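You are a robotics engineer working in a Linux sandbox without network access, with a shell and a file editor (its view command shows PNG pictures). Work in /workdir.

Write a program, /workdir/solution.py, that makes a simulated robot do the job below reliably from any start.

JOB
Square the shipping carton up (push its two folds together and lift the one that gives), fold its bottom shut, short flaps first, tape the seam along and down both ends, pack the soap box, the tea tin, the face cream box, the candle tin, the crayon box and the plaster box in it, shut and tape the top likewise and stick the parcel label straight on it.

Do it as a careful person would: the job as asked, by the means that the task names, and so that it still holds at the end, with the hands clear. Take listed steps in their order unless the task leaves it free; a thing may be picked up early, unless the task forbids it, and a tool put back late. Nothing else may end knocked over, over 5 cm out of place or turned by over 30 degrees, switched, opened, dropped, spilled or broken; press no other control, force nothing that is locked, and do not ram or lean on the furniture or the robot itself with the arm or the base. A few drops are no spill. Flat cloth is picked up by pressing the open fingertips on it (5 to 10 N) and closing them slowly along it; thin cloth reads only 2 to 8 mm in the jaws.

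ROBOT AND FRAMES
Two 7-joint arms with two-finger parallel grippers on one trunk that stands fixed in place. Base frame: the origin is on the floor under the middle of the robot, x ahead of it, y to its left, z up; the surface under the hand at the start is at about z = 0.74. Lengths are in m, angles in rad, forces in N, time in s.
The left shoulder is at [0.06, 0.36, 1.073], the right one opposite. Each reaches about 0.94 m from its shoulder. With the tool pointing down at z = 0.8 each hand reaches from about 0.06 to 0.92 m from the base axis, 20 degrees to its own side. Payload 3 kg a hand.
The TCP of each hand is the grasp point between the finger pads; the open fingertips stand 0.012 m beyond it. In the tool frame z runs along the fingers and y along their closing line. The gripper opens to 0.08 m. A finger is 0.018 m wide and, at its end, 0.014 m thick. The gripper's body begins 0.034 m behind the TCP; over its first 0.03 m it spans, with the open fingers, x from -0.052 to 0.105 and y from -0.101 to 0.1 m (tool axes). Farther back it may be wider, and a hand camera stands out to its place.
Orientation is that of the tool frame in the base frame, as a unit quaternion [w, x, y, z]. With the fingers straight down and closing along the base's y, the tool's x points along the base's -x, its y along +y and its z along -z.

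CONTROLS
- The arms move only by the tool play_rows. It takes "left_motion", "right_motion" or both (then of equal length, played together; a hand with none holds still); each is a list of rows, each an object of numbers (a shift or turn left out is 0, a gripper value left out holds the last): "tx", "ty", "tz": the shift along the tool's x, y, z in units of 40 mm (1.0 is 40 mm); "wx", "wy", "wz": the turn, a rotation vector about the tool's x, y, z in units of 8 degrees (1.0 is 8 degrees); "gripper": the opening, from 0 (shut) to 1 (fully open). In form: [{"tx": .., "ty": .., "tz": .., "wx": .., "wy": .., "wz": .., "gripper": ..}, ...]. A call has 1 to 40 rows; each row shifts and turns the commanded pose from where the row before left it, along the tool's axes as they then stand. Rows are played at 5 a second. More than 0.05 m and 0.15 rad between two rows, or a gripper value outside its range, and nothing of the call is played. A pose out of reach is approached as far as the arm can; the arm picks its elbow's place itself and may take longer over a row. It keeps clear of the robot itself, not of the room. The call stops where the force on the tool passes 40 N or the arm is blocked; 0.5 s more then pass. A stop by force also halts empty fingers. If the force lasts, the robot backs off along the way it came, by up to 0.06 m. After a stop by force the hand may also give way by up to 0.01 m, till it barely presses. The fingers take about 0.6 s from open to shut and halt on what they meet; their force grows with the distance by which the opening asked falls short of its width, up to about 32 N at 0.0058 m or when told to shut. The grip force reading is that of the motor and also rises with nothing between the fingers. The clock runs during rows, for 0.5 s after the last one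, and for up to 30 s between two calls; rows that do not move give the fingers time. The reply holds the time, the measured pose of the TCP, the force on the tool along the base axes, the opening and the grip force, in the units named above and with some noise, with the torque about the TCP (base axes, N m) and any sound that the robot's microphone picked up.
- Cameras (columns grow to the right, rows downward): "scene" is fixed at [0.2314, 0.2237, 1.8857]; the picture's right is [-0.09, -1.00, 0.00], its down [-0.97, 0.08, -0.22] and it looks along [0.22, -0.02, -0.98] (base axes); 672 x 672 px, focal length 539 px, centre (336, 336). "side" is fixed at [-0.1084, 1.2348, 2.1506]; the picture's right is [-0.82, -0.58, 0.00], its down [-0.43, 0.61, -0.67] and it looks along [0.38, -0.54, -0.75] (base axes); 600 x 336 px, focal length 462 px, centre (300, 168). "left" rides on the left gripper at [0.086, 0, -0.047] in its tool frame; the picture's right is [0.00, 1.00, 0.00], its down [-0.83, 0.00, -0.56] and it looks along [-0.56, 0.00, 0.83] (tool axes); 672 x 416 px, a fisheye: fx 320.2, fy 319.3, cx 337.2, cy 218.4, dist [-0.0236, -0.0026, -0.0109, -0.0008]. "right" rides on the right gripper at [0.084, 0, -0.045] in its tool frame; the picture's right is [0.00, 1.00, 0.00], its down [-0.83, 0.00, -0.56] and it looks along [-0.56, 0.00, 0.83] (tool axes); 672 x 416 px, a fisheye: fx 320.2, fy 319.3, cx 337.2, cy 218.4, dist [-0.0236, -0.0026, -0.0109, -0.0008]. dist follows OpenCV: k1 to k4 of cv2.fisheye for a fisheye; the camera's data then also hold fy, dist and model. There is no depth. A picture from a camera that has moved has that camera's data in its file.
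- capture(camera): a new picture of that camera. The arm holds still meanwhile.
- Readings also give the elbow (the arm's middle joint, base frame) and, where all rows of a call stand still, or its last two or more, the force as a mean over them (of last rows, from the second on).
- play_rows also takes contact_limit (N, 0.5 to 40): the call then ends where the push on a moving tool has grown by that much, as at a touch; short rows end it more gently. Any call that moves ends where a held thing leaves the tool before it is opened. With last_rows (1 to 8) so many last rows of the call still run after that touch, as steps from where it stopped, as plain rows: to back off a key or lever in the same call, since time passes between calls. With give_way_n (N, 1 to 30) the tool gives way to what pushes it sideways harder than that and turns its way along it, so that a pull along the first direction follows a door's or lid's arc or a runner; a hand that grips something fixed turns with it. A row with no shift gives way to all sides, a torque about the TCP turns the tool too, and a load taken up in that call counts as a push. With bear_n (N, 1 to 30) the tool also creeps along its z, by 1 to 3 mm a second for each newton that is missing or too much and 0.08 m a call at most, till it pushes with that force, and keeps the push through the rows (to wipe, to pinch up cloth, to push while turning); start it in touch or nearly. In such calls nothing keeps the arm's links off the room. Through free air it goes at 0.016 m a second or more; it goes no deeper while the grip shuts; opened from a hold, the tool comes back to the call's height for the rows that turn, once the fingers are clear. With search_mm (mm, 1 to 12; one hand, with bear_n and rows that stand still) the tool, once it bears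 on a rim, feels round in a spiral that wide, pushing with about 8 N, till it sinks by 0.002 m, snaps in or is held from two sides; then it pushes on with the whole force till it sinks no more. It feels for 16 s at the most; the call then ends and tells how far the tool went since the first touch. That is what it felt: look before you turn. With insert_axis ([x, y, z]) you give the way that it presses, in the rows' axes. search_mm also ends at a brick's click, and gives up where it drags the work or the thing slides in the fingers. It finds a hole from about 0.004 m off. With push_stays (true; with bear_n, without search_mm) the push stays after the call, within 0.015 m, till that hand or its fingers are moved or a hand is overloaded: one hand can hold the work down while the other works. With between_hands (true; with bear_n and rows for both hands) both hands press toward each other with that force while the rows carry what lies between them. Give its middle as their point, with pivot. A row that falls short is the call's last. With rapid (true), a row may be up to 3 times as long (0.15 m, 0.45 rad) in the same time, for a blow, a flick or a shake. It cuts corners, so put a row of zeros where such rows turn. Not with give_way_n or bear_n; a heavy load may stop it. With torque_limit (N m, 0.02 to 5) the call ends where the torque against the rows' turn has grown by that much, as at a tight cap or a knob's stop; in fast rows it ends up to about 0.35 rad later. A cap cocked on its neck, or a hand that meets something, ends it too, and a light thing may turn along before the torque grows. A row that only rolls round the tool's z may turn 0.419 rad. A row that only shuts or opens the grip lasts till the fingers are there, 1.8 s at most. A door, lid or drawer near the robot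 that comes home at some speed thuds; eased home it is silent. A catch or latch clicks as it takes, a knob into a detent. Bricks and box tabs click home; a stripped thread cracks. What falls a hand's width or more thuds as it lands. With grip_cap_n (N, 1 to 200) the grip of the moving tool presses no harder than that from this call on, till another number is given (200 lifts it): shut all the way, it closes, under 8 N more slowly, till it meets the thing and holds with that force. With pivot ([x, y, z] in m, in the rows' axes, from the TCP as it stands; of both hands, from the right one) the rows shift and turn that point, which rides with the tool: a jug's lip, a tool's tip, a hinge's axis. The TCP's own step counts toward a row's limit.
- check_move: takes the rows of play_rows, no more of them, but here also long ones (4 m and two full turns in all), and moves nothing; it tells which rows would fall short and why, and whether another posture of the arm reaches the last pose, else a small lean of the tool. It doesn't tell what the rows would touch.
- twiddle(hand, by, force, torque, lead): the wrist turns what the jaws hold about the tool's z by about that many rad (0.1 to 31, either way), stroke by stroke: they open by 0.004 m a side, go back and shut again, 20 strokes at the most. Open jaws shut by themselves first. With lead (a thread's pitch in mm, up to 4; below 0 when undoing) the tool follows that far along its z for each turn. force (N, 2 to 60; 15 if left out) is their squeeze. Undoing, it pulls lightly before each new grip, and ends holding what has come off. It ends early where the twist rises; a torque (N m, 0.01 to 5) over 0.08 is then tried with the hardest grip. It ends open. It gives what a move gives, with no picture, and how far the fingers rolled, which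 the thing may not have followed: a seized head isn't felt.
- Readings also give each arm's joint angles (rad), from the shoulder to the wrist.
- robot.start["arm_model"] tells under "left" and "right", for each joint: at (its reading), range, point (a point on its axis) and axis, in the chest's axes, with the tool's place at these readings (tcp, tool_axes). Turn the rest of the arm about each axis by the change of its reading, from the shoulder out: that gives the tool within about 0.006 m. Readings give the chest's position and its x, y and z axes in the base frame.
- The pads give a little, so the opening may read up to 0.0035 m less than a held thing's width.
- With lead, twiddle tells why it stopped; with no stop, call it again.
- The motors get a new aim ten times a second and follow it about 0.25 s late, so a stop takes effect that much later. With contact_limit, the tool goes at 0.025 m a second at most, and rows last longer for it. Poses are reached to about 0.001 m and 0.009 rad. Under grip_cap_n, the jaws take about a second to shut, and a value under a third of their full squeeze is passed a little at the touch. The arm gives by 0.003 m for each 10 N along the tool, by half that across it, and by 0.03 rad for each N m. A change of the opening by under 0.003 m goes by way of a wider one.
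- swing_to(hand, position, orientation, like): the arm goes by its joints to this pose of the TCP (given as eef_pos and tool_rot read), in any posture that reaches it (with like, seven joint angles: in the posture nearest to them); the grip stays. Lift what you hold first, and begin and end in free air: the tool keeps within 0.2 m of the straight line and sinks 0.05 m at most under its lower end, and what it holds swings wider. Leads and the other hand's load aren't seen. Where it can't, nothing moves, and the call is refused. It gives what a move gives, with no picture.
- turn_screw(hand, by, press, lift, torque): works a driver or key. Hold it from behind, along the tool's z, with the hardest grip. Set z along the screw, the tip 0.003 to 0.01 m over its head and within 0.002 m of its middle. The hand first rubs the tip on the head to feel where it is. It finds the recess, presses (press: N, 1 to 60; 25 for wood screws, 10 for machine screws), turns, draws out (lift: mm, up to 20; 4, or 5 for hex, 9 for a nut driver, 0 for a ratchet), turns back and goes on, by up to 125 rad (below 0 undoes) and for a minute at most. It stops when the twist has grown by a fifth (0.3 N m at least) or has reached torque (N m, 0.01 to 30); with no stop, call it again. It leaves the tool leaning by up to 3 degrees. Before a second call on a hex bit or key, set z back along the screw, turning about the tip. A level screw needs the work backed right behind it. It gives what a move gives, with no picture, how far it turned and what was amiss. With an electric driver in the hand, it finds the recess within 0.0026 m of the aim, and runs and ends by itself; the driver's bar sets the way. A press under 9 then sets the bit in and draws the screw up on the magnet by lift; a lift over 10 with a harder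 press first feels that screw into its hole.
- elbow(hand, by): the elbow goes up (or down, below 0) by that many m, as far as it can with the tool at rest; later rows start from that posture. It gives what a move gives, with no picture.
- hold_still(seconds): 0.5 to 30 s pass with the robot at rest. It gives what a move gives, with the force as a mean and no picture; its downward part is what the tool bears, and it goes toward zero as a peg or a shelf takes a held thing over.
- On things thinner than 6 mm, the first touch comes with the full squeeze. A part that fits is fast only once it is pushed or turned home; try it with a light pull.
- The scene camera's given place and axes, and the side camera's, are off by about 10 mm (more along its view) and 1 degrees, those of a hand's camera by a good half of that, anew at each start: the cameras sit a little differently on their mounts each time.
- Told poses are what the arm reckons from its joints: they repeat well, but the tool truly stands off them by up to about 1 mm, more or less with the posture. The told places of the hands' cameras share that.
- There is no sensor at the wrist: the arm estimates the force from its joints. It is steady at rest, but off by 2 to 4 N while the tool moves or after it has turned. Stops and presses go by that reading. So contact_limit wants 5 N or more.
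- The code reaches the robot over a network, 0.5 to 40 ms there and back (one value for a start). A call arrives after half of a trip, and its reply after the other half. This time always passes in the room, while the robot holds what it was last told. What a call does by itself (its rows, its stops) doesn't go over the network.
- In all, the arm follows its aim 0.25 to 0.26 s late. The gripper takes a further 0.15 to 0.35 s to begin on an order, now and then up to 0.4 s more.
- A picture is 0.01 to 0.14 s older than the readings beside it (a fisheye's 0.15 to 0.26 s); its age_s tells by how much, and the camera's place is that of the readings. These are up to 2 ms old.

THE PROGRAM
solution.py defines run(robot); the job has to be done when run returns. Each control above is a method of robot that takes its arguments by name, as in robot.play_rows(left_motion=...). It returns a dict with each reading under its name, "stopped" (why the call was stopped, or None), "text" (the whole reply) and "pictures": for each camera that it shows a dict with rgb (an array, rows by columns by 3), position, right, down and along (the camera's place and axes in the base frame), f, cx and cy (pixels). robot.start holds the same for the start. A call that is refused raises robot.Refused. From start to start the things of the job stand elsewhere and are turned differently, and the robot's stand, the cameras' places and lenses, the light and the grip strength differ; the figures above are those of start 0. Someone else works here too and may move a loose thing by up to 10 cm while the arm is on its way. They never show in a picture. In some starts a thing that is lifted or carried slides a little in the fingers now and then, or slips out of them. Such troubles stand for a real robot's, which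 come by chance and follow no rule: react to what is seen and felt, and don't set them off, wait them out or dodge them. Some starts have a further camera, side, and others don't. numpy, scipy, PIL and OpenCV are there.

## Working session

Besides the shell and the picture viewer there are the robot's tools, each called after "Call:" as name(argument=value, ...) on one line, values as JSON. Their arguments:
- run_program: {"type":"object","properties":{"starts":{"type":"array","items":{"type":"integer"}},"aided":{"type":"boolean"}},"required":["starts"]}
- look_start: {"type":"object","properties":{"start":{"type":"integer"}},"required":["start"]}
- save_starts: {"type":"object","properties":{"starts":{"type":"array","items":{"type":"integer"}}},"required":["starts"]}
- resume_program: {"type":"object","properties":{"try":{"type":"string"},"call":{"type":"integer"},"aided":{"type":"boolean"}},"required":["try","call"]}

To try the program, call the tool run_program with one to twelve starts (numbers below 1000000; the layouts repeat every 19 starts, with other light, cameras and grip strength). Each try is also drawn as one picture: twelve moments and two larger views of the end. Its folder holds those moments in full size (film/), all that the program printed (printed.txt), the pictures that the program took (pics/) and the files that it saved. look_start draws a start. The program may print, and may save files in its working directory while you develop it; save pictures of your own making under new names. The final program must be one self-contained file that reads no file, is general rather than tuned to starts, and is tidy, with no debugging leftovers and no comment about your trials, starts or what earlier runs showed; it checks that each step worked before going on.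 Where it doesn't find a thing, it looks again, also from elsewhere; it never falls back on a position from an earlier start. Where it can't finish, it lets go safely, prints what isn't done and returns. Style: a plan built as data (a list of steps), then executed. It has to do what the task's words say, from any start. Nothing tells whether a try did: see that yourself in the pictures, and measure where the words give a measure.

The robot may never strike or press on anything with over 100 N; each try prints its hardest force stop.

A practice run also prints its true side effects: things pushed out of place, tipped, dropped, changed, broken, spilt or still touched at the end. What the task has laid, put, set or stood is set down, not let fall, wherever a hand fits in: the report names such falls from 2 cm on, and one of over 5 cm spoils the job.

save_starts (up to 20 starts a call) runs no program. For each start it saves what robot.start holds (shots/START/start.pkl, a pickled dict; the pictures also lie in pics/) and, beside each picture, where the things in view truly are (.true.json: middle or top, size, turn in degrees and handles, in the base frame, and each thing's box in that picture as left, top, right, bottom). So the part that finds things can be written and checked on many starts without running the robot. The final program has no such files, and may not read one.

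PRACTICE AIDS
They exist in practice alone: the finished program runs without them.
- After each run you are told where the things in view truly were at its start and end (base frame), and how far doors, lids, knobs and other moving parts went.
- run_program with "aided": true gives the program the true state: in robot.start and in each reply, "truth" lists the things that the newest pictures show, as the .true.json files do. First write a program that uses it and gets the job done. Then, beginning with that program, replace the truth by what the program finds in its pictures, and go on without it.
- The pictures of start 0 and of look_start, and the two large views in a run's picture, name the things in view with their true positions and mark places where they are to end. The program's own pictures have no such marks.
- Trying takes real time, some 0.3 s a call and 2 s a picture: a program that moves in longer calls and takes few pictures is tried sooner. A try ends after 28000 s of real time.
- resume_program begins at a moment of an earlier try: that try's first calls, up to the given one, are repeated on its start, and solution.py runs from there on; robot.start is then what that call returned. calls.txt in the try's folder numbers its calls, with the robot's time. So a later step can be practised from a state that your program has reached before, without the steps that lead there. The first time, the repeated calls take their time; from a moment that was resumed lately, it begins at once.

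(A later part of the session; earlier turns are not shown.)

Call:
run_program(starts=[0,1,2,3,4,6,7,8], aided=true)

```text
start 0: the program crashed; ended at 18 s after 20 calls; force stops 0; side effects: none; picture: runs/051_start0/film.png
truly, at the start (base frame, m): soap box middle [0.54, 0.597, 0.758], turned 8.0 degrees; shipping carton inside top [0.435, 0.255, 0.828], turned -110.0 degrees; tea tin middle [0.64, 0.606, 0.765], turned 25.0 degrees; face cream box middle [0.739, 0.616, 0.765], turned 1.0 degrees; candle tin middle [0.548, 0.511, 0.761], turned -30.0 degrees; crayon box middle [0.648, 0.521, 0.754], turned 3.0 degrees; plaster box middle [0.747, 0.53, 0.757], turned 9.0 degrees; parcel label middle [0.479, -0.321, 0.815], turned -106.0 degrees; shipping carton back wall middle [0.419, 0.08, 0.752], turned to 178.0 degrees (shut 90.0, open 0.0); shipping carton back bottom flap middle [0.331, 0.111, 0.752], turned to 0.0 degrees (shut 90.0, open 0.0); shipping carton back top flap middle [0.508, 0.048, 0.752], turned to 0.0 degrees (shut 90.0, open 0.0); shipping carton left bottom flap middle [0.404, 0.303, 0.749], turned to 0.0 degrees (shut 90.0, open 0.0); blue tape gun middle [0.472, -0.166, 0.769], turned 3.0 degrees; shipping carton front bottom flap middle [0.388, 0.271, 0.742], turned to 0.0 degrees (shut 90.0, open 0.0); shipping carton front top flap middle [0.565, 0.208, 0.742], turned to 0.0 degrees (shut 90.0, open 0.0); shipping carton left wall middle [0.488, 0.273, 0.749], turned to 2.0 degrees (shut 90.0, open 0.0)
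truly, at the end (base frame, m): soap box middle [0.54, 0.597, 0.758], turned 8.0 degrees; shipping carton inside top [0.435, 0.255, 0.828], turned -110.0 degrees; tea tin middle [0.64, 0.606, 0.765], turned 25.0 degrees; face cream box middle [0.739, 0.616, 0.765], turned 1.0 degrees; candle tin middle [0.548, 0.511, 0.761], turned -30.0 degrees; crayon box middle [0.648, 0.521, 0.754], turned 3.0 degrees; plaster box middle [0.747, 0.53, 0.757], turned 9.0 degrees; parcel label middle [0.479, -0.321, 0.815], turned -106.0 degrees; blue tape gun middle [0.472, -0.166, 0.769], turned 3.0 degrees; label feeder middle [0.504, -0.328, 0.777], turned -106.0 degrees; shipping carton left top flap middle [0.573, 0.242, 0.749], turned to 0.0 degrees (shut 90.0, open 0.0); shipping carton left wall middle [0.488, 0.273, 0.749], turned to 2.0 degrees (shut 90.0, open 0.0); shipping carton front top flap middle [0.565, 0.208, 0.742], turned to 0.0 degrees (shut 90.0, open 0.0); shipping carton back top flap middle [0.508, 0.048, 0.752], turned to 0.0 degrees (shut 90.0, open 0.0); shipping carton back wall middle [0.419, 0.08, 0.752], turned to 178.0 degrees (shut 90.0, open 0.0); shipping carton left bottom flap middle [0.404, 0.303, 0.749], turned to 0.0 degrees (shut 90.0, open 0.0)
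truly, parts that move: shipping carton back wall turns from 90 (shut) to 0 (open) degrees: 178 at the start, 178 to 178 on the way, 178 at the end; shipping carton back bottom flap turns from 90 (shut) to 0 (open) degrees: 0 at the start, 0 to 0 on the way, 0 at the end; shipping carton back top flap turns from 90 (shut) to 0 (open) degrees: 0 at the start, 0 to 0 on the way, 0 at the end; shipping carton left bottom flap turns from 90 (shut) to 0 (open) degrees: 0 at the start, 0 to 0 on the way, 0 at the end; shipping carton front bottom flap turns from 90 (shut) to 0 (open) degrees: 0 at the start, 0 to 0 on the way, 0 at the end; shipping carton front top flap turns from 90 (shut) to 0 (open) degrees: 0 at the start, 0 to 0 on the way, 0 at the end; shipping carton left wall turns from 90 (shut) to 0 (open) degrees: 2 at the start, 2 to 2 on the way, 2 at the end; shipping carton right wall turns from 90 (shut) to 0 (open) degrees: 2 at the start, 2 to 2 on the way, 2 at the end
Traceback (most recent call last):
  File "solution.py", line 1849, in run
    states[STEP] = (STEP, SPY.n, pickle.dumps(state_of(job))); pickle.dump(states, open('states.pkl', 'wb'))
                                 ~~~~~~~~~~~~^^^^^^^^^^^^^^^
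_pickle.PicklingError: Can't pickle <class '<run_path>.Item'>: import of module '<run_path>' failed

start 1: the program crashed; ended at 18 s after 20 calls; force stops 0; side effects: none; picture: runs/051_start1/film.png
truly, at the start (base frame, m): shipping carton middle [0.385, 0.177, 0.742], turned -75.0 degrees; soap box middle [0.531, 0.447, 0.758], turned 127.0 degrees; shipping carton inside top [0.342, 0.165, 0.828], turned -75.0 degrees; tea tin middle [0.475, 0.53, 0.765], turned 144.0 degrees; face cream box middle [0.418, 0.612, 0.765], turned 120.0 degrees; candle tin middle [0.602, 0.496, 0.761], turned 89.0 degrees; crayon box middle [0.545, 0.578, 0.754], turned 122.0 degrees; plaster box middle [0.489, 0.661, 0.757], turned 128.0 degrees; parcel label middle [0.494, -0.325, 0.815], turned -91.0 degrees; picking tray middle [0.51, 0.554, 0.747], turned 124.0 degrees; shipping carton back top flap middle [0.52, 0.038, 0.752], turned to 0.0 degrees (shut 90.0, open 0.0); shipping carton back wall middle [0.43, 0.013, 0.752], turned to 178.0 degrees (shut 90.0, open 0.0); shipping carton left top flap middle [0.462, 0.234, 0.749], turned to 0.0 degrees (shut 90.0, open 0.0); blue tape gun middle [0.462, -0.17, 0.769], turned 5.0 degrees; carton leaflet middle [0.802, 0.221, 0.873], turned -88.0 degrees; shipping carton left wall middle [0.375, 0.21, 0.749], turned to 2.0 degrees (shut 90.0, open 0.0)
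truly, at the end (base frame, m): shipping carton middle [0.385, 0.177, 0.742], turned -75.0 degrees; soap box middle [0.531, 0.447, 0.758], turned 127.0 degrees; shipping carton inside top [0.342, 0.165, 0.828], turned -75.0 degrees; tea tin middle [0.475, 0.53, 0.765], turned 144.0 degrees; face cream box middle [0.418, 0.612, 0.765], turned 120.0 degrees; candle tin middle [0.602, 0.496, 0.761], turned 89.0 degrees; crayon box middle [0.545, 0.578, 0.754], turned 122.0 degrees; plaster box middle [0.489, 0.661, 0.757], turned 128.0 degrees; parcel label middle [0.494, -0.325, 0.815], turned -91.0 degrees; blue tape gun middle [0.462, -0.17, 0.769], turned 5.0 degrees; label feeder middle [0.519, -0.326, 0.777], turned -91.0 degrees; shipping carton left top flap middle [0.462, 0.234, 0.749], turned to 0.0 degrees (shut 90.0, open 0.0); shipping carton front top flap middle [0.475, 0.202, 0.742], turned to 0.0 degrees (shut 90.0, open 0.0); shipping carton left wall middle [0.375, 0.21, 0.749], turned to 2.0 degrees (shut 90.0, open 0.0); shipping carton back top flap middle [0.52, 0.038, 0.752], turned to 0.0 degrees (shut 90.0, open 0.0); carton leaflet middle [0.802, 0.221, 0.873], turned -88.0 degrees
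truly, parts that move: shipping carton back top flap turns from 90 (shut) to 0 (open) degrees: 0 at the start, 0 to 0 on the way, 0 at the end; shipping carton back wall turns from 90 (shut) to 0 (open) degrees: 178 at the start, 178 to 178 on the way, 178 at the end; shipping carton left top flap turns from 90 (shut) to 0 (open) degrees: 0 at the start, 0 to 0 on the way, 0 at the end; shipping carton left wall turns from 90 (shut) to 0 (open) degrees: 2 at the start, 2 to 2 on the way, 2 at the end; shipping carton back bottom flap turns from 90 (shut) to 0 (open) degrees: 0 at the start, 0 to 0 on the way, 0 at the end; shipping carton front top flap turns from 90 (shut) to 0 (open) degrees: 0 at the start, 0 to 0 on the way, 0 at the end; shipping carton right top flap turns from 90 (shut) to 0 (open) degrees: -0 at the start, -0 to -0 on the way, -0 at the end
Traceback (most recent call last):
  File "solution.py", line 1849, in run
    states[STEP] = (STEP, SPY.n, pickle.dumps(state_of(job))); pickle.dump(states, open('states.pkl', 'wb'))
                                 ~~~~~~~~~~~~^^^^^^^^^^^^^^^
_pickle.PicklingError: Can't pickle <class '<run_path>.Item'>: import of module '<run_path>' failed

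start 2: the program crashed; ended at 16 s after 20 calls; force stops 0; side effects: none; picture: runs/051_start2/film.png
truly, at the start (base frame, m): shipping carton middle [0.635, 0.01, 0.742], turned -85.0 degrees; soap box middle [0.483, 0.234, 0.758], turned 100.0 degrees; shipping carton inside top [0.591, 0.006, 0.828], turned -85.0 degrees; tea tin middle [0.471, 0.333, 0.765], turned 117.0 degrees; face cream box middle [0.46, 0.432, 0.765], turned 93.0 degrees; candle tin middle [0.568, 0.244, 0.761], turned 62.0 degrees; crayon box middle [0.557, 0.343, 0.754], turned 95.0 degrees; plaster box middle [0.545, 0.442, 0.757], turned 101.0 degrees; parcel label middle [0.625, -0.524, 0.815], turned -88.0 degrees; shipping carton front bottom flap middle [0.542, 0.001, 0.742], turned to 0.0 degrees (shut 90.0, open 0.0); shipping carton left bottom flap middle [0.542, 0.037, 0.749], turned to 0.0 degrees (shut 90.0, open 0.0); shipping carton back bottom flap middle [0.558, -0.168, 0.752], turned to 0.0 degrees (shut 90.0, open 0.0); picking tray middle [0.514, 0.338, 0.747], turned 97.0 degrees; shipping carton left wall middle [0.632, 0.045, 0.749], turned to 2.0 degrees (shut 90.0, open 0.0); shipping carton back wall middle [0.651, -0.159, 0.752], turned to 178.0 degrees (shut 90.0, open 0.0); shipping carton left top flap middle [0.722, 0.054, 0.749], turned to 0.0 degrees (shut 90.0, open 0.0)
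truly, at the end (base frame, m): shipping carton middle [0.635, 0.01, 0.742], turned -85.0 degrees; soap box middle [0.483, 0.234, 0.758], turned 100.0 degrees; shipping carton inside top [0.591, 0.006, 0.828], turned -85.0 degrees; tea tin middle [0.471, 0.333, 0.765], turned 117.0 degrees; face cream box middle [0.46, 0.432, 0.765], turned 93.0 degrees; candle tin middle [0.568, 0.244, 0.761], turned 62.0 degrees; crayon box middle [0.557, 0.343, 0.754], turned 95.0 degrees; plaster box middle [0.545, 0.442, 0.757], turned 101.0 degrees; parcel label middle [0.625, -0.524, 0.815], turned -88.0 degrees; shipping carton back bottom flap middle [0.558, -0.168, 0.752], turned to 0.0 degrees (shut 90.0, open 0.0); picking tray middle [0.514, 0.338, 0.747], turned 97.0 degrees; shipping carton left bottom flap middle [0.542, 0.037, 0.749], turned to 0.0 degrees (shut 90.0, open 0.0); shipping carton left wall middle [0.632, 0.045, 0.749], turned to 2.0 degrees (shut 90.0, open 0.0); shipping carton back wall middle [0.651, -0.159, 0.752], turned to 178.0 degrees (shut 90.0, open 0.0); shipping carton front bottom flap middle [0.542, 0.001, 0.742], turned to 0.0 degrees (shut 90.0, open 0.0); blue tape gun middle [0.617, -0.361, 0.769], turned -4.0 degrees
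truly, parts that move: shipping carton front bottom flap turns from 90 (shut) to 0 (open) degrees: 0 at the start, 0 to 0 on the way, 0 at the end; shipping carton left bottom flap turns from 90 (shut) to 0 (open) degrees: 0 at the start, 0 to 0 on the way, 0 at the end; shipping carton back bottom flap turns from 90 (shut) to 0 (open) degrees: 0 at the start, 0 to 0 on the way, 0 at the end; shipping carton left wall turns from 90 (shut) to 0 (open) degrees: 2 at the start, 2 to 2 on the way, 2 at the end; shipping carton back wall turns from 90 (shut) to 0 (open) degrees: 178 at the start, 178 to 178 on the way, 178 at the end; shipping carton left top flap turns from 90 (shut) to 0 (open) degrees: 0 at the start, 0 to 0 on the way, 0 at the end; shipping carton front top flap turns from 90 (shut) to 0 (open) degrees: 0 at the start, 0 to 0 on the way, 0 at the end; shipping carton back top flap turns from 90 (shut) to 0 (open) degrees: 0 at the start, 0 to 0 on the way, 0 at the end
Traceback (most recent call last):
  File "solution.py", line 1849, in run
    states[STEP] = (STEP, SPY.n, pickle.dumps(state_of(job))); pickle.dump(states, open('states.pkl', 'wb'))
                                 ~~~~~~~~~~~~^^^^^^^^^^^^^^^
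_pickle.PicklingError: Can't pickle <class '<run_path>.Item'>: import of module '<run_path>' failed

start 3: the program crashed; ended at 16 s after 20 calls; force stops 0; side effects: none; picture: runs/051_start3/film.png
truly, at the start (base frame, m): shipping carton middle [0.599, 0.059, 0.742], turned -82.0 degrees; soap box middle [0.561, 0.328, 0.758], turned 59.0 degrees; shipping carton inside top [0.555, 0.053, 0.828], turned -82.0 degrees; tea tin middle [0.617, 0.41, 0.765], turned 76.0 degrees; face cream box middle [0.674, 0.493, 0.765], turned 52.0 degrees; candle tin middle [0.632, 0.279, 0.761], turned 21.0 degrees; crayon box middle [0.688, 0.362, 0.754], turned 54.0 degrees; plaster box middle [0.745, 0.445, 0.757], turned 60.0 degrees; parcel label middle [0.691, -0.48, 0.815], turned -80.0 degrees; shipping carton back bottom flap middle [0.53, -0.123, 0.752], turned to 0.0 degrees (shut 90.0, open 0.0); shipping carton front bottom flap middle [0.506, 0.046, 0.742], turned to 0.0 degrees (shut 90.0, open 0.0); shipping carton right bottom flap middle [0.539, -0.157, 0.745], turned to -0.0 degrees (shut 90.0, open 0.0); shipping carton left bottom flap middle [0.505, 0.081, 0.749], turned to 0.0 degrees (shut 90.0, open 0.0); shipping carton back wall middle [0.623, -0.109, 0.752], turned to 178.0 degrees (shut 90.0, open 0.0); shipping carton right wall middle [0.628, -0.144, 0.745], turned to 2.0 degrees (shut 90.0, open 0.0); shipping carton left wall middle [0.594, 0.094, 0.749], turned to 2.0 degrees (shut 90.0, open 0.0)
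truly, at the end (base frame, m): soap box middle [0.561, 0.328, 0.758], turned 59.0 degrees; shipping carton inside top [0.555, 0.053, 0.828], turned -82.0 degrees; tea tin middle [0.617, 0.41, 0.765], turned 76.0 degrees; face cream box middle [0.674, 0.493, 0.765], turned 52.0 degrees; candle tin middle [0.632, 0.279, 0.761], turned 21.0 degrees; crayon box middle [0.688, 0.362, 0.754], turned 54.0 degrees; plaster box middle [0.745, 0.445, 0.757], turned 60.0 degrees; parcel label middle [0.691, -0.48, 0.815], turned -80.0 degrees; shipping carton back bottom flap middle [0.53, -0.123, 0.752], turned to 0.0 degrees (shut 90.0, open 0.0); shipping carton right bottom flap middle [0.539, -0.157, 0.745], turned to -0.0 degrees (shut 90.0, open 0.0); shipping carton left bottom flap middle [0.505, 0.081, 0.749], turned to 0.0 degrees (shut 90.0, open 0.0); shipping carton left wall middle [0.594, 0.094, 0.749], turned to 2.0 degrees (shut 90.0, open 0.0); shipping carton front bottom flap middle [0.506, 0.046, 0.742], turned to 0.0 degrees (shut 90.0, open 0.0); shipping carton left top flap middle [0.683, 0.106, 0.749], turned to 0.0 degrees (shut 90.0, open 0.0); shipping carton back wall middle [0.623, -0.109, 0.752], turned to 178.0 degrees (shut 90.0, open 0.0); shipping carton right wall middle [0.628, -0.144, 0.745], turned to 2.0 degrees (shut 90.0, open 0.0)
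truly, parts that move: shipping carton back bottom flap turns from 90 (shut) to 0 (open) degrees: 0 at the start, 0 to 0 on the way, 0 at the end; shipping carton front bottom flap turns from 90 (shut) to 0 (open) degrees: 0 at the start, 0 to 0 on the way, 0 at the end; shipping carton right bottom flap turns from 90 (shut) to 0 (open) degrees: -0 at the start, -0 to -0 on the way, -0 at the end; shipping carton left bottom flap turns from 90 (shut) to 0 (open) degrees: 0 at the start, 0 to 0 on the way, 0 at the end; shipping carton back wall turns from 90 (shut) to 0 (open) degrees: 178 at the start, 178 to 178 on the way, 178 at the end; shipping carton right wall turns from 90 (shut) to 0 (open) degrees: 2 at the start, 2 to 2 on the way, 2 at the end; shipping carton left wall turns from 90 (shut) to 0 (open) degrees: 2 at the start, 2 to 2 on the way, 2 at the end; shipping carton left top flap turns from 90 (shut) to 0 (open) degrees: 0 at the start, 0 to 0 on the way, 0 at the end
Traceback (most recent call last):
  File "solution.py", line 1849, in run
    states[STEP] = (STEP, SPY.n, pickle.dumps(state_of(job))); pickle.dump(states, open('states.pkl', 'wb'))
                                 ~~~~~~~~~~~~^^^^^^^^^^^^^^^
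_pickle.PicklingError: Can't pickle <class '<run_path>.Item'>: import of module '<run_path>' failed

start 4: the program crashed; ended at 19 s after 20 calls; force stops 0; side effects: none; picture: runs/051_start4/film.png
truly, at the start (base frame, m): shipping carton middle [0.602, 0.167, 0.742], turned -97.0 degrees; soap box middle [0.665, 0.49, 0.758], turned 11.0 degrees; shipping carton inside top [0.558, 0.173, 0.828], turned -97.0 degrees; tea tin middle [0.764, 0.504, 0.765], turned 28.0 degrees; face cream box middle [0.863, 0.518, 0.765], turned 4.0 degrees; candle tin middle [0.677, 0.405, 0.761], turned -27.0 degrees; crayon box middle [0.776, 0.419, 0.754], turned 6.0 degrees; plaster box middle [0.875, 0.433, 0.757], turned 12.0 degrees; parcel label middle [0.722, -0.429, 0.815], turned -79.0 degrees; shipping carton back wall middle [0.582, -0.001, 0.752], turned to 178.0 degrees (shut 90.0, open 0.0); shipping carton back bottom flap middle [0.488, 0.01, 0.752], turned to 0.0 degrees (shut 90.0, open 0.0); shipping carton right bottom flap middle [0.488, -0.025, 0.745], turned to -0.0 degrees (shut 90.0, open 0.0); shipping carton back top flap middle [0.675, -0.012, 0.752], turned to 0.0 degrees (shut 90.0, open 0.0); shipping carton front bottom flap middle [0.509, 0.179, 0.742], turned to 0.0 degrees (shut 90.0, open 0.0); shipping carton left wall middle [0.606, 0.202, 0.749], turned to 2.0 degrees (shut 90.0, open 0.0); shipping carton front top flap middle [0.695, 0.156, 0.742], turned to 0.0 degrees (shut 90.0, open 0.0)
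truly, at the end (base frame, m): soap box middle [0.665, 0.49, 0.758], turned 11.0 degrees; shipping carton inside top [0.558, 0.173, 0.828], turned -97.0 degrees; tea tin middle [0.764, 0.504, 0.765], turned 28.0 degrees; face cream box middle [0.863, 0.518, 0.765], turned 4.0 degrees; candle tin middle [0.677, 0.405, 0.761], turned -27.0 degrees; crayon box middle [0.776, 0.419, 0.754], turned 6.0 degrees; plaster box middle [0.875, 0.433, 0.757], turned 12.0 degrees; parcel label middle [0.722, -0.429, 0.815], turned -79.0 degrees; shipping carton left bottom flap middle [0.517, 0.213, 0.749], turned to 0.0 degrees (shut 90.0, open 0.0); shipping carton front bottom flap middle [0.509, 0.179, 0.742], turned to 0.0 degrees (shut 90.0, open 0.0); shipping carton left wall middle [0.606, 0.202, 0.749], turned to 2.0 degrees (shut 90.0, open 0.0); shipping carton left top flap middle [0.696, 0.192, 0.749], turned to 0.0 degrees (shut 90.0, open 0.0); shipping carton right bottom flap middle [0.488, -0.025, 0.745], turned to -0.0 degrees (shut 90.0, open 0.0); shipping carton back bottom flap middle [0.488, 0.01, 0.752], turned to 0.0 degrees (shut 90.0, open 0.0); shipping carton front top flap middle [0.695, 0.156, 0.742], turned to 0.0 degrees (shut 90.0, open 0.0); shipping carton back wall middle [0.582, -0.001, 0.752], turned to 178.0 degrees (shut 90.0, open 0.0)
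truly, parts that move: shipping carton back wall turns from 90 (shut) to 0 (open) degrees: 178 at the start, 178 to 178 on the way, 178 at the end; shipping carton back bottom flap turns from 90 (shut) to 0 (open) degrees: 0 at the start, 0 to 0 on the way, 0 at the end; shipping carton right bottom flap turns from 90 (shut) to 0 (open) degrees: -0 at the start, -0 to -0 on the way, -0 at the end; shipping carton back top flap turns from 90 (shut) to 0 (open) degrees: 0 at the start, 0 to 0 on the way, 0 at the end; shipping carton front bottom flap turns from 90 (shut) to 0 (open) degrees: 0 at the start, 0 to 0 on the way, 0 at the end; shipping carton left wall turns from 90 (shut) to 0 (open) degrees: 2 at the start, 2 to 2 on the way, 2 at the end; shipping carton front top flap turns from 90 (shut) to 0 (open) degrees: 0 at the start, 0 to 0 on the way, 0 at the end; shipping carton left bottom flap turns from 90 (shut) to 0 (open) degrees: 0 at the start, 0 to 0 on the way, 0 at the end
Traceback (most recent call last):
  File "solution.py", line 1849, in run
    states[STEP] = (STEP, SPY.n, pickle.dumps(state_of(job))); pickle.dump(states, open('states.pkl', 'wb'))
                                 ~~~~~~~~~~~~^^^^^^^^^^^^^^^
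_pickle.PicklingError: Can't pickle <class '<run_path>.Item'>: import of module '<run_path>' failed

start 6: the program crashed; ended at 18 s after 20 calls; force stops 0; side effects: none; picture: runs/051_start6/film.png
truly, at the start (base frame, m): shipping carton middle [0.483, 0.16, 0.742], turned -90.0 degrees; soap box middle [0.446, 0.473, 0.758], turned 41.0 degrees; shipping carton inside top [0.438, 0.16, 0.828], turned -90.0 degrees; tea tin middle [0.525, 0.534, 0.765], turned 58.0 degrees; face cream box middle [0.604, 0.595, 0.765], turned 34.0 degrees; candle tin middle [0.498, 0.405, 0.761], turned 3.0 degrees; crayon box middle [0.577, 0.466, 0.754], turned 36.0 degrees; plaster box middle [0.656, 0.527, 0.757], turned 42.0 degrees; parcel label middle [0.532, -0.38, 0.815], turned -90.0 degrees; shipping carton back wall middle [0.483, -0.01, 0.752], turned to 178.0 degrees (shut 90.0, open 0.0); picking tray middle [0.551, 0.5, 0.747], turned 38.0 degrees; shipping carton back bottom flap middle [0.389, -0.01, 0.752], turned to 0.0 degrees (shut 90.0, open 0.0); shipping carton back top flap middle [0.577, -0.01, 0.752], turned to 0.0 degrees (shut 90.0, open 0.0); shipping carton left wall middle [0.483, 0.195, 0.749], turned to 2.0 degrees (shut 90.0, open 0.0); shipping carton front bottom flap middle [0.389, 0.16, 0.742], turned to 0.0 degrees (shut 90.0, open 0.0); shipping carton front top flap middle [0.577, 0.16, 0.742], turned to 0.0 degrees (shut 90.0, open 0.0)
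truly, at the end (base frame, m): shipping carton middle [0.483, 0.16, 0.742], turned -90.0 degrees; soap box middle [0.446, 0.473, 0.758], turned 41.0 degrees; shipping carton inside top [0.438, 0.16, 0.828], turned -90.0 degrees; tea tin middle [0.525, 0.534, 0.765], turned 58.0 degrees; face cream box middle [0.604, 0.595, 0.765], turned 34.0 degrees; candle tin middle [0.498, 0.405, 0.761], turned 3.0 degrees; crayon box middle [0.577, 0.466, 0.754], turned 36.0 degrees; plaster box middle [0.656, 0.527, 0.757], turned 42.0 degrees; parcel label middle [0.532, -0.38, 0.815], turned -90.0 degrees; blue tape gun middle [0.498, -0.225, 0.769], turned 0.0 degrees; shipping carton left wall middle [0.483, 0.195, 0.749], turned to 2.0 degrees (shut 90.0, open 0.0); shipping carton left top flap middle [0.573, 0.195, 0.749], turned to 0.0 degrees (shut 90.0, open 0.0); shipping carton front top flap middle [0.577, 0.16, 0.742], turned to 0.0 degrees (shut 90.0, open 0.0); shipping carton left bottom flap middle [0.393, 0.195, 0.749], turned to 0.0 degrees (shut 90.0, open 0.0); shipping carton front bottom flap middle [0.389, 0.16, 0.742], turned to 0.0 degrees (shut 90.0, open 0.0); label feeder middle [0.558, -0.38, 0.777], turned -90.0 degrees
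truly, parts that move: shipping carton back wall turns from 90 (shut) to 0 (open) degrees: 178 at the start, 178 to 178 on the way, 178 at the end; shipping carton back bottom flap turns from 90 (shut) to 0 (open) degrees: 0 at the start, 0 to 0 on the way, 0 at the end; shipping carton back top flap turns from 90 (shut) to 0 (open) degrees: 0 at the start, 0 to 0 on the way, 0 at the end; shipping carton left wall turns from 90 (shut) to 0 (open) degrees: 2 at the start, 2 to 2 on the way, 2 at the end; shipping carton front bottom flap turns from 90 (shut) to 0 (open) degrees: 0 at the start, 0 to 0 on the way, 0 at the end; shipping carton front top flap turns from 90 (shut) to 0 (open) degrees: 0 at the start, 0 to 0 on the way, 0 at the end; shipping carton left top flap turns from 90 (shut) to 0 (open) degrees: 0 at the start, 0 to 0 on the way, 0 at the end; shipping carton left bottom flap turns from 90 (shut) to 0 (open) degrees: 0 at the start, 0 to 0 on the way, 0 at the end
Traceback (most recent call last):
  File "solution.py", line 1849, in run
    states[STEP] = (STEP, SPY.n, pickle.dumps(state_of(job))); pickle.dump(states, open('states.pkl', 'wb'))
                                 ~~~~~~~~~~~~^^^^^^^^^^^^^^^
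_pickle.PicklingError: Can't pickle <class '<run_path>.Item'>: import of module '<run_path>' failed

start 7: the program crashed; ended at 18 s after 20 calls; force stops 0; side effects: none; picture: runs/051_start7/film.png
truly, at the start (base frame, m): shipping carton middle [0.531, 0.157, 0.742], turned -74.0 degrees; soap box middle [0.704, 0.499, 0.758], turned -141.0 degrees; shipping carton inside top [0.488, 0.145, 0.828], turned -74.0 degrees; tea tin middle [0.623, 0.44, 0.765], turned -124.0 degrees; face cream box middle [0.543, 0.381, 0.765], turned -148.0 degrees; candle tin middle [0.653, 0.569, 0.761], turned -179.0 degrees; crayon box middle [0.573, 0.51, 0.754], turned -146.0 degrees; plaster box middle [0.492, 0.451, 0.757], turned -140.0 degrees; parcel label middle [0.61, -0.374, 0.815], turned -102.0 degrees; shipping carton back wall middle [0.577, -0.007, 0.752], turned to 178.0 degrees (shut 90.0, open 0.0); shipping carton back bottom flap middle [0.486, -0.032, 0.752], turned to 0.0 degrees (shut 90.0, open 0.0); shipping carton back top flap middle [0.667, 0.018, 0.752], turned to 0.0 degrees (shut 90.0, open 0.0); shipping carton front bottom flap middle [0.441, 0.132, 0.742], turned to 0.0 degrees (shut 90.0, open 0.0); shipping carton left wall middle [0.522, 0.191, 0.749], turned to 2.0 degrees (shut 90.0, open 0.0); shipping carton left bottom flap middle [0.435, 0.167, 0.749], turned to 0.0 degrees (shut 90.0, open 0.0); blue tape gun middle [0.542, -0.2, 0.769], turned 1.0 degrees
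truly, at the end (base frame, m): soap box middle [0.704, 0.499, 0.758], turned -141.0 degrees; shipping carton inside top [0.488, 0.145, 0.828], turned -74.0 degrees; tea tin middle [0.623, 0.44, 0.765], turned -124.0 degrees; face cream box middle [0.543, 0.381, 0.765], turned -148.0 degrees; candle tin middle [0.653, 0.569, 0.761], turned -179.0 degrees; crayon box middle [0.573, 0.51, 0.754], turned -146.0 degrees; plaster box middle [0.492, 0.451, 0.757], turned -140.0 degrees; parcel label middle [0.61, -0.374, 0.815], turned -102.0 degrees; blue tape gun middle [0.542, -0.2, 0.769], turned 1.0 degrees; shipping carton left wall middle [0.522, 0.191, 0.749], turned to 2.0 degrees (shut 90.0, open 0.0); shipping carton left top flap middle [0.608, 0.215, 0.749], turned to 0.0 degrees (shut 90.0, open 0.0); shipping carton left bottom flap middle [0.435, 0.167, 0.749], turned to 0.0 degrees (shut 90.0, open 0.0); shipping carton front top flap middle [0.621, 0.182, 0.742], turned to 0.0 degrees (shut 90.0, open 0.0); shipping carton front bottom flap middle [0.441, 0.132, 0.742], turned to 0.0 degrees (shut 90.0, open 0.0); shipping carton back bottom flap middle [0.486, -0.032, 0.752], turned to 0.0 degrees (shut 90.0, open 0.0); shipping carton back wall middle [0.577, -0.007, 0.752], turned to 178.0 degrees (shut 90.0, open 0.0)
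truly, parts that move: shipping carton back wall turns from 90 (shut) to 0 (open) degrees: 178 at the start, 178 to 178 on the way, 178 at the end; shipping carton back bottom flap turns from 90 (shut) to 0 (open) degrees: 0 at the start, 0 to 0 on the way, 0 at the end; shipping carton back top flap turns from 90 (shut) to 0 (open) degrees: 0 at the start, 0 to 0 on the way, 0 at the end; shipping carton front bottom flap turns from 90 (shut) to 0 (open) degrees: 0 at the start, 0 to 0 on the way, 0 at the end; shipping carton left wall turns from 90 (shut) to 0 (open) degrees: 2 at the start, 2 to 2 on the way, 2 at the end; shipping carton left bottom flap turns from 90 (shut) to 0 (open) degrees: 0 at the start, 0 to 0 on the way, 0 at the end; shipping carton left top flap turns from 90 (shut) to 0 (open) degrees: 0 at the start, 0 to 0 on the way, 0 at the end; shipping carton front top flap turns from 90 (shut) to 0 (open) degrees: 0 at the start, 0 to 0 on the way, 0 at the end
Traceback (most recent call last):
  File "solution.py", line 1849, in run
    states[STEP] = (STEP, SPY.n, pickle.dumps(state_of(job))); pickle.dump(states, open('states.pkl', 'wb'))
                                 ~~~~~~~~~~~~^^^^^^^^^^^^^^^
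_pickle.PicklingError: Can't pickle <class '<run_path>.Item'>: import of module '<run_path>' failed

start 8: the program crashed; ended at 18 s after 20 calls; force stops 0; side effects: none; picture: runs/051_start8/film.png
truly, at the start (base frame, m): shipping carton middle [0.512, 0.142, 0.742], turned -85.0 degrees; soap box middle [0.451, 0.469, 0.758], turned 17.0 degrees; shipping carton inside top [0.468, 0.138, 0.828], turned -85.0 degrees; tea tin middle [0.548, 0.493, 0.765], turned 34.0 degrees; face cream box middle [0.645, 0.516, 0.765], turned 10.0 degrees; candle tin middle [0.471, 0.385, 0.761], turned -21.0 degrees; crayon box middle [0.568, 0.409, 0.754], turned 12.0 degrees; plaster box middle [0.665, 0.433, 0.757], turned 18.0 degrees; parcel label middle [0.589, -0.378, 0.815], turned -85.0 degrees; shipping carton back top flap middle [0.62, -0.019, 0.752], turned to 0.0 degrees (shut 90.0, open 0.0); carton leaflet middle [0.864, 0.066, 0.873], turned -94.0 degrees; shipping carton front top flap middle [0.606, 0.15, 0.742], turned to 0.0 degrees (shut 90.0, open 0.0); shipping carton back wall middle [0.527, -0.027, 0.752], turned to 178.0 degrees (shut 90.0, open 0.0); picking tray middle [0.558, 0.451, 0.747], turned 14.0 degrees; shipping carton left top flap middle [0.599, 0.185, 0.749], turned to 0.0 degrees (shut 90.0, open 0.0); shipping carton left wall middle [0.509, 0.177, 0.749], turned to 2.0 degrees (shut 90.0, open 0.0)
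truly, at the end (base frame, m): soap box middle [0.451, 0.469, 0.758], turned 17.0 degrees; shipping carton inside top [0.468, 0.138, 0.828], turned -85.0 degrees; tea tin middle [0.548, 0.493, 0.765], turned 34.0 degrees; face cream box middle [0.645, 0.516, 0.765], turned 10.0 degrees; candle tin middle [0.471, 0.385, 0.761], turned -21.0 degrees; crayon box middle [0.568, 0.409, 0.754], turned 12.0 degrees; plaster box middle [0.665, 0.433, 0.757], turned 18.0 degrees; parcel label middle [0.589, -0.378, 0.815], turned -85.0 degrees; shipping carton left wall middle [0.509, 0.177, 0.749], turned to 2.0 degrees (shut 90.0, open 0.0); blue tape gun middle [0.546, -0.216, 0.769], turned 2.0 degrees; shipping carton left top flap middle [0.599, 0.185, 0.749], turned to 0.0 degrees (shut 90.0, open 0.0); shipping carton left bottom flap middle [0.42, 0.169, 0.749], turned to 0.0 degrees (shut 90.0, open 0.0); shipping carton front top flap middle [0.606, 0.15, 0.742], turned to 0.0 degrees (shut 90.0, open 0.0); shipping carton front bottom flap middle [0.419, 0.134, 0.742], turned to 0.0 degrees (shut 90.0, open 0.0); shipping carton back bottom flap middle [0.433, -0.035, 0.752], turned to 0.0 degrees (shut 90.0, open 0.0); shipping carton back wall middle [0.527, -0.027, 0.752], turned to 178.0 degrees (shut 90.0, open 0.0)
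truly, parts that move: shipping carton back top flap turns from 90 (shut) to 0 (open) degrees: 0 at the start, 0 to 0 on the way, 0 at the end; shipping carton front top flap turns from 90 (shut) to 0 (open) degrees: 0 at the start, 0 to 0 on the way, 0 at the end; shipping carton back wall turns from 90 (shut) to 0 (open) degrees: 178 at the start, 178 to 178 on the way, 178 at the end; shipping carton left top flap turns from 90 (shut) to 0 (open) degrees: 0 at the start, 0 to 0 on the way, 0 at the end; shipping carton left wall turns from 90 (shut) to 0 (open) degrees: 2 at the start, 2 to 2 on the way, 2 at the end; shipping carton back bottom flap turns from 90 (shut) to 0 (open) degrees: 0 at the start, 0 to 0 on the way, 0 at the end; shipping carton front bottom flap turns from 90 (shut) to 0 (open) degrees: 0 at the start, 0 to 0 on the way, 0 at the end; shipping carton left bottom flap turns from 90 (shut) to 0 (open) degrees: 0 at the start, 0 to 0 on the way, 0 at the end
Traceback (most recent call last):
  File "solution.py", line 1849, in run
    states[STEP] = (STEP, SPY.n, pickle.dumps(state_of(job))); pickle.dump(states, open('states.pkl', 'wb'))
                                 ~~~~~~~~~~~~^^^^^^^^^^^^^^^
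_pickle.PicklingError: Can't pickle <class '<run_path>.Item'>: import of module '<run_path>' failed
```

```bash
cd /workdir; ls; wc -l src/*.py dev/*; cat dev/exe.py; cat dev/res; cat build
```

```text
bak
build
dev
pics
runs
shots
solution.py
src
start0
   190 src/a_base.py
   393 src/b_arm.py
   265 src/c_view.py
   164 src/d_find.py
    32 src/e_room.py
    22 src/f_eyes.py
   143 src/g_poses.py
   514 src/h_job.py
    67 dev/aid.py
    49 dev/cam.py
    32 dev/data.py
    49 dev/dry.py
     4 dev/dryall
    31 dev/e1.py
    32 dev/e10.py
    23 dev/e11.py
    24 dev/e12.py
    18 dev/e13.py
    17 dev/e14.py
    16 dev/e15.py
    26 dev/e16.py
    27 dev/e2.py
    37 dev/e3.py
    15 dev/e4.py
    22 dev/e5.py
    19 dev/e6.py
    28 dev/e7.py
    20 dev/e8.py
    41 dev/e9.py
    20 dev/exe.py
    43 dev/fake.py
   125 dev/found.pkl
   119 dev/kin.py
     9 dev/known.py
     2 dev/last
    19 dev/lay.py
   572 dev/layouts.pkl
     3 dev/lg
   150 dev/lib0.py
     6 dev/load.py
    18 dev/mont.py
     9 dev/res
     7 dev/sub.py
    45 dev/wrap.py
    78 dev/x1.py
  3545 total

def state_of(job):
    d = {k: tuple(v) if isinstance(v, Carton) else v for k, v in vars(job).items() if k not in ('rig', 'eyes')}
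    return dict(job=d, aim=job.rig.aim, load=job.rig.load, room={n: [(b.frame, b.half) for b in bs] for n, bs in job.rig.room.items()}, eyes={k: v for k, v in vars(job.eyes).items() if k != 'rig'}, ang=ANG)
def restore(job, s):
    vars(job).update(s['job']); job.carton = job.carton and Carton(*job.carton); job.rig.aim, job.rig.load = s['aim'], s['load']
    job.rig.room = {n: [Box(f, -h, h) for f, h in bs] for n, bs in s['room'].items()}; vars(job.eyes).update(s['eyes']); ANG.update(s['ang'])
def run(robot):
    global SPY, JOB, STEP
    SPY = Spy(robot); JOB = job = Job(SPY); states = {}; first = 0
    if 'RESUME' in globals():
        first, SPY.n, s = pickle.loads(zlib.decompress(base64.b64decode(RESUME))); restore(job, pickle.loads(s))
    for STEP, step in list(enumerate(PLAN))[first:globals().get('LAST', 99) + 1]:
        states[STEP] = (STEP, SPY.n, pickle.dumps(state_of(job))); pickle.dump(states, open('states.pkl', 'wb'))
        print(f'== {STEP} {step.title} (call {SPY.n}, cpu {time.process_time():.0f}, {time.strftime("%H:%M:%S")})')
        try: step.action(job, *step.arguments)
        except Exception:
            print(traceback.format_exc()); builtins.print('failed at', STEP, step.title, traceback.format_exc()[-200:])
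            for c in ('scene', 'left', 'right'): SPY.capture(camera=c)
            return
#!/bin/bash
# res run_dir first_step last_step [extra parts] -> solution.py for resume_program
cd /workdir; d=$1; k=$2; last=$3; shift 3
python3 - <<P
import pickle, zlib, base64
e = pickle.load(open('runs/$d/states.pkl', 'rb'))[$k]
open('/tmp/resume.py', 'w').write(f"RESUME = {base64.b64encode(zlib.compress(pickle.dumps(e)))!r}\nLAST = $last\n"); print('call', e[1])
P
./build dev/wrap.py dev/aid.py dev/exe.py /tmp/resume.py "$@"
#!/bin/bash
# build [dev parts...] -> solution.py
cd /workdir; cat src/*.py "$@" > solution.py; python3 -m py_compile solution.py && rm -rf __pycache__ && wc -l solution.py
```

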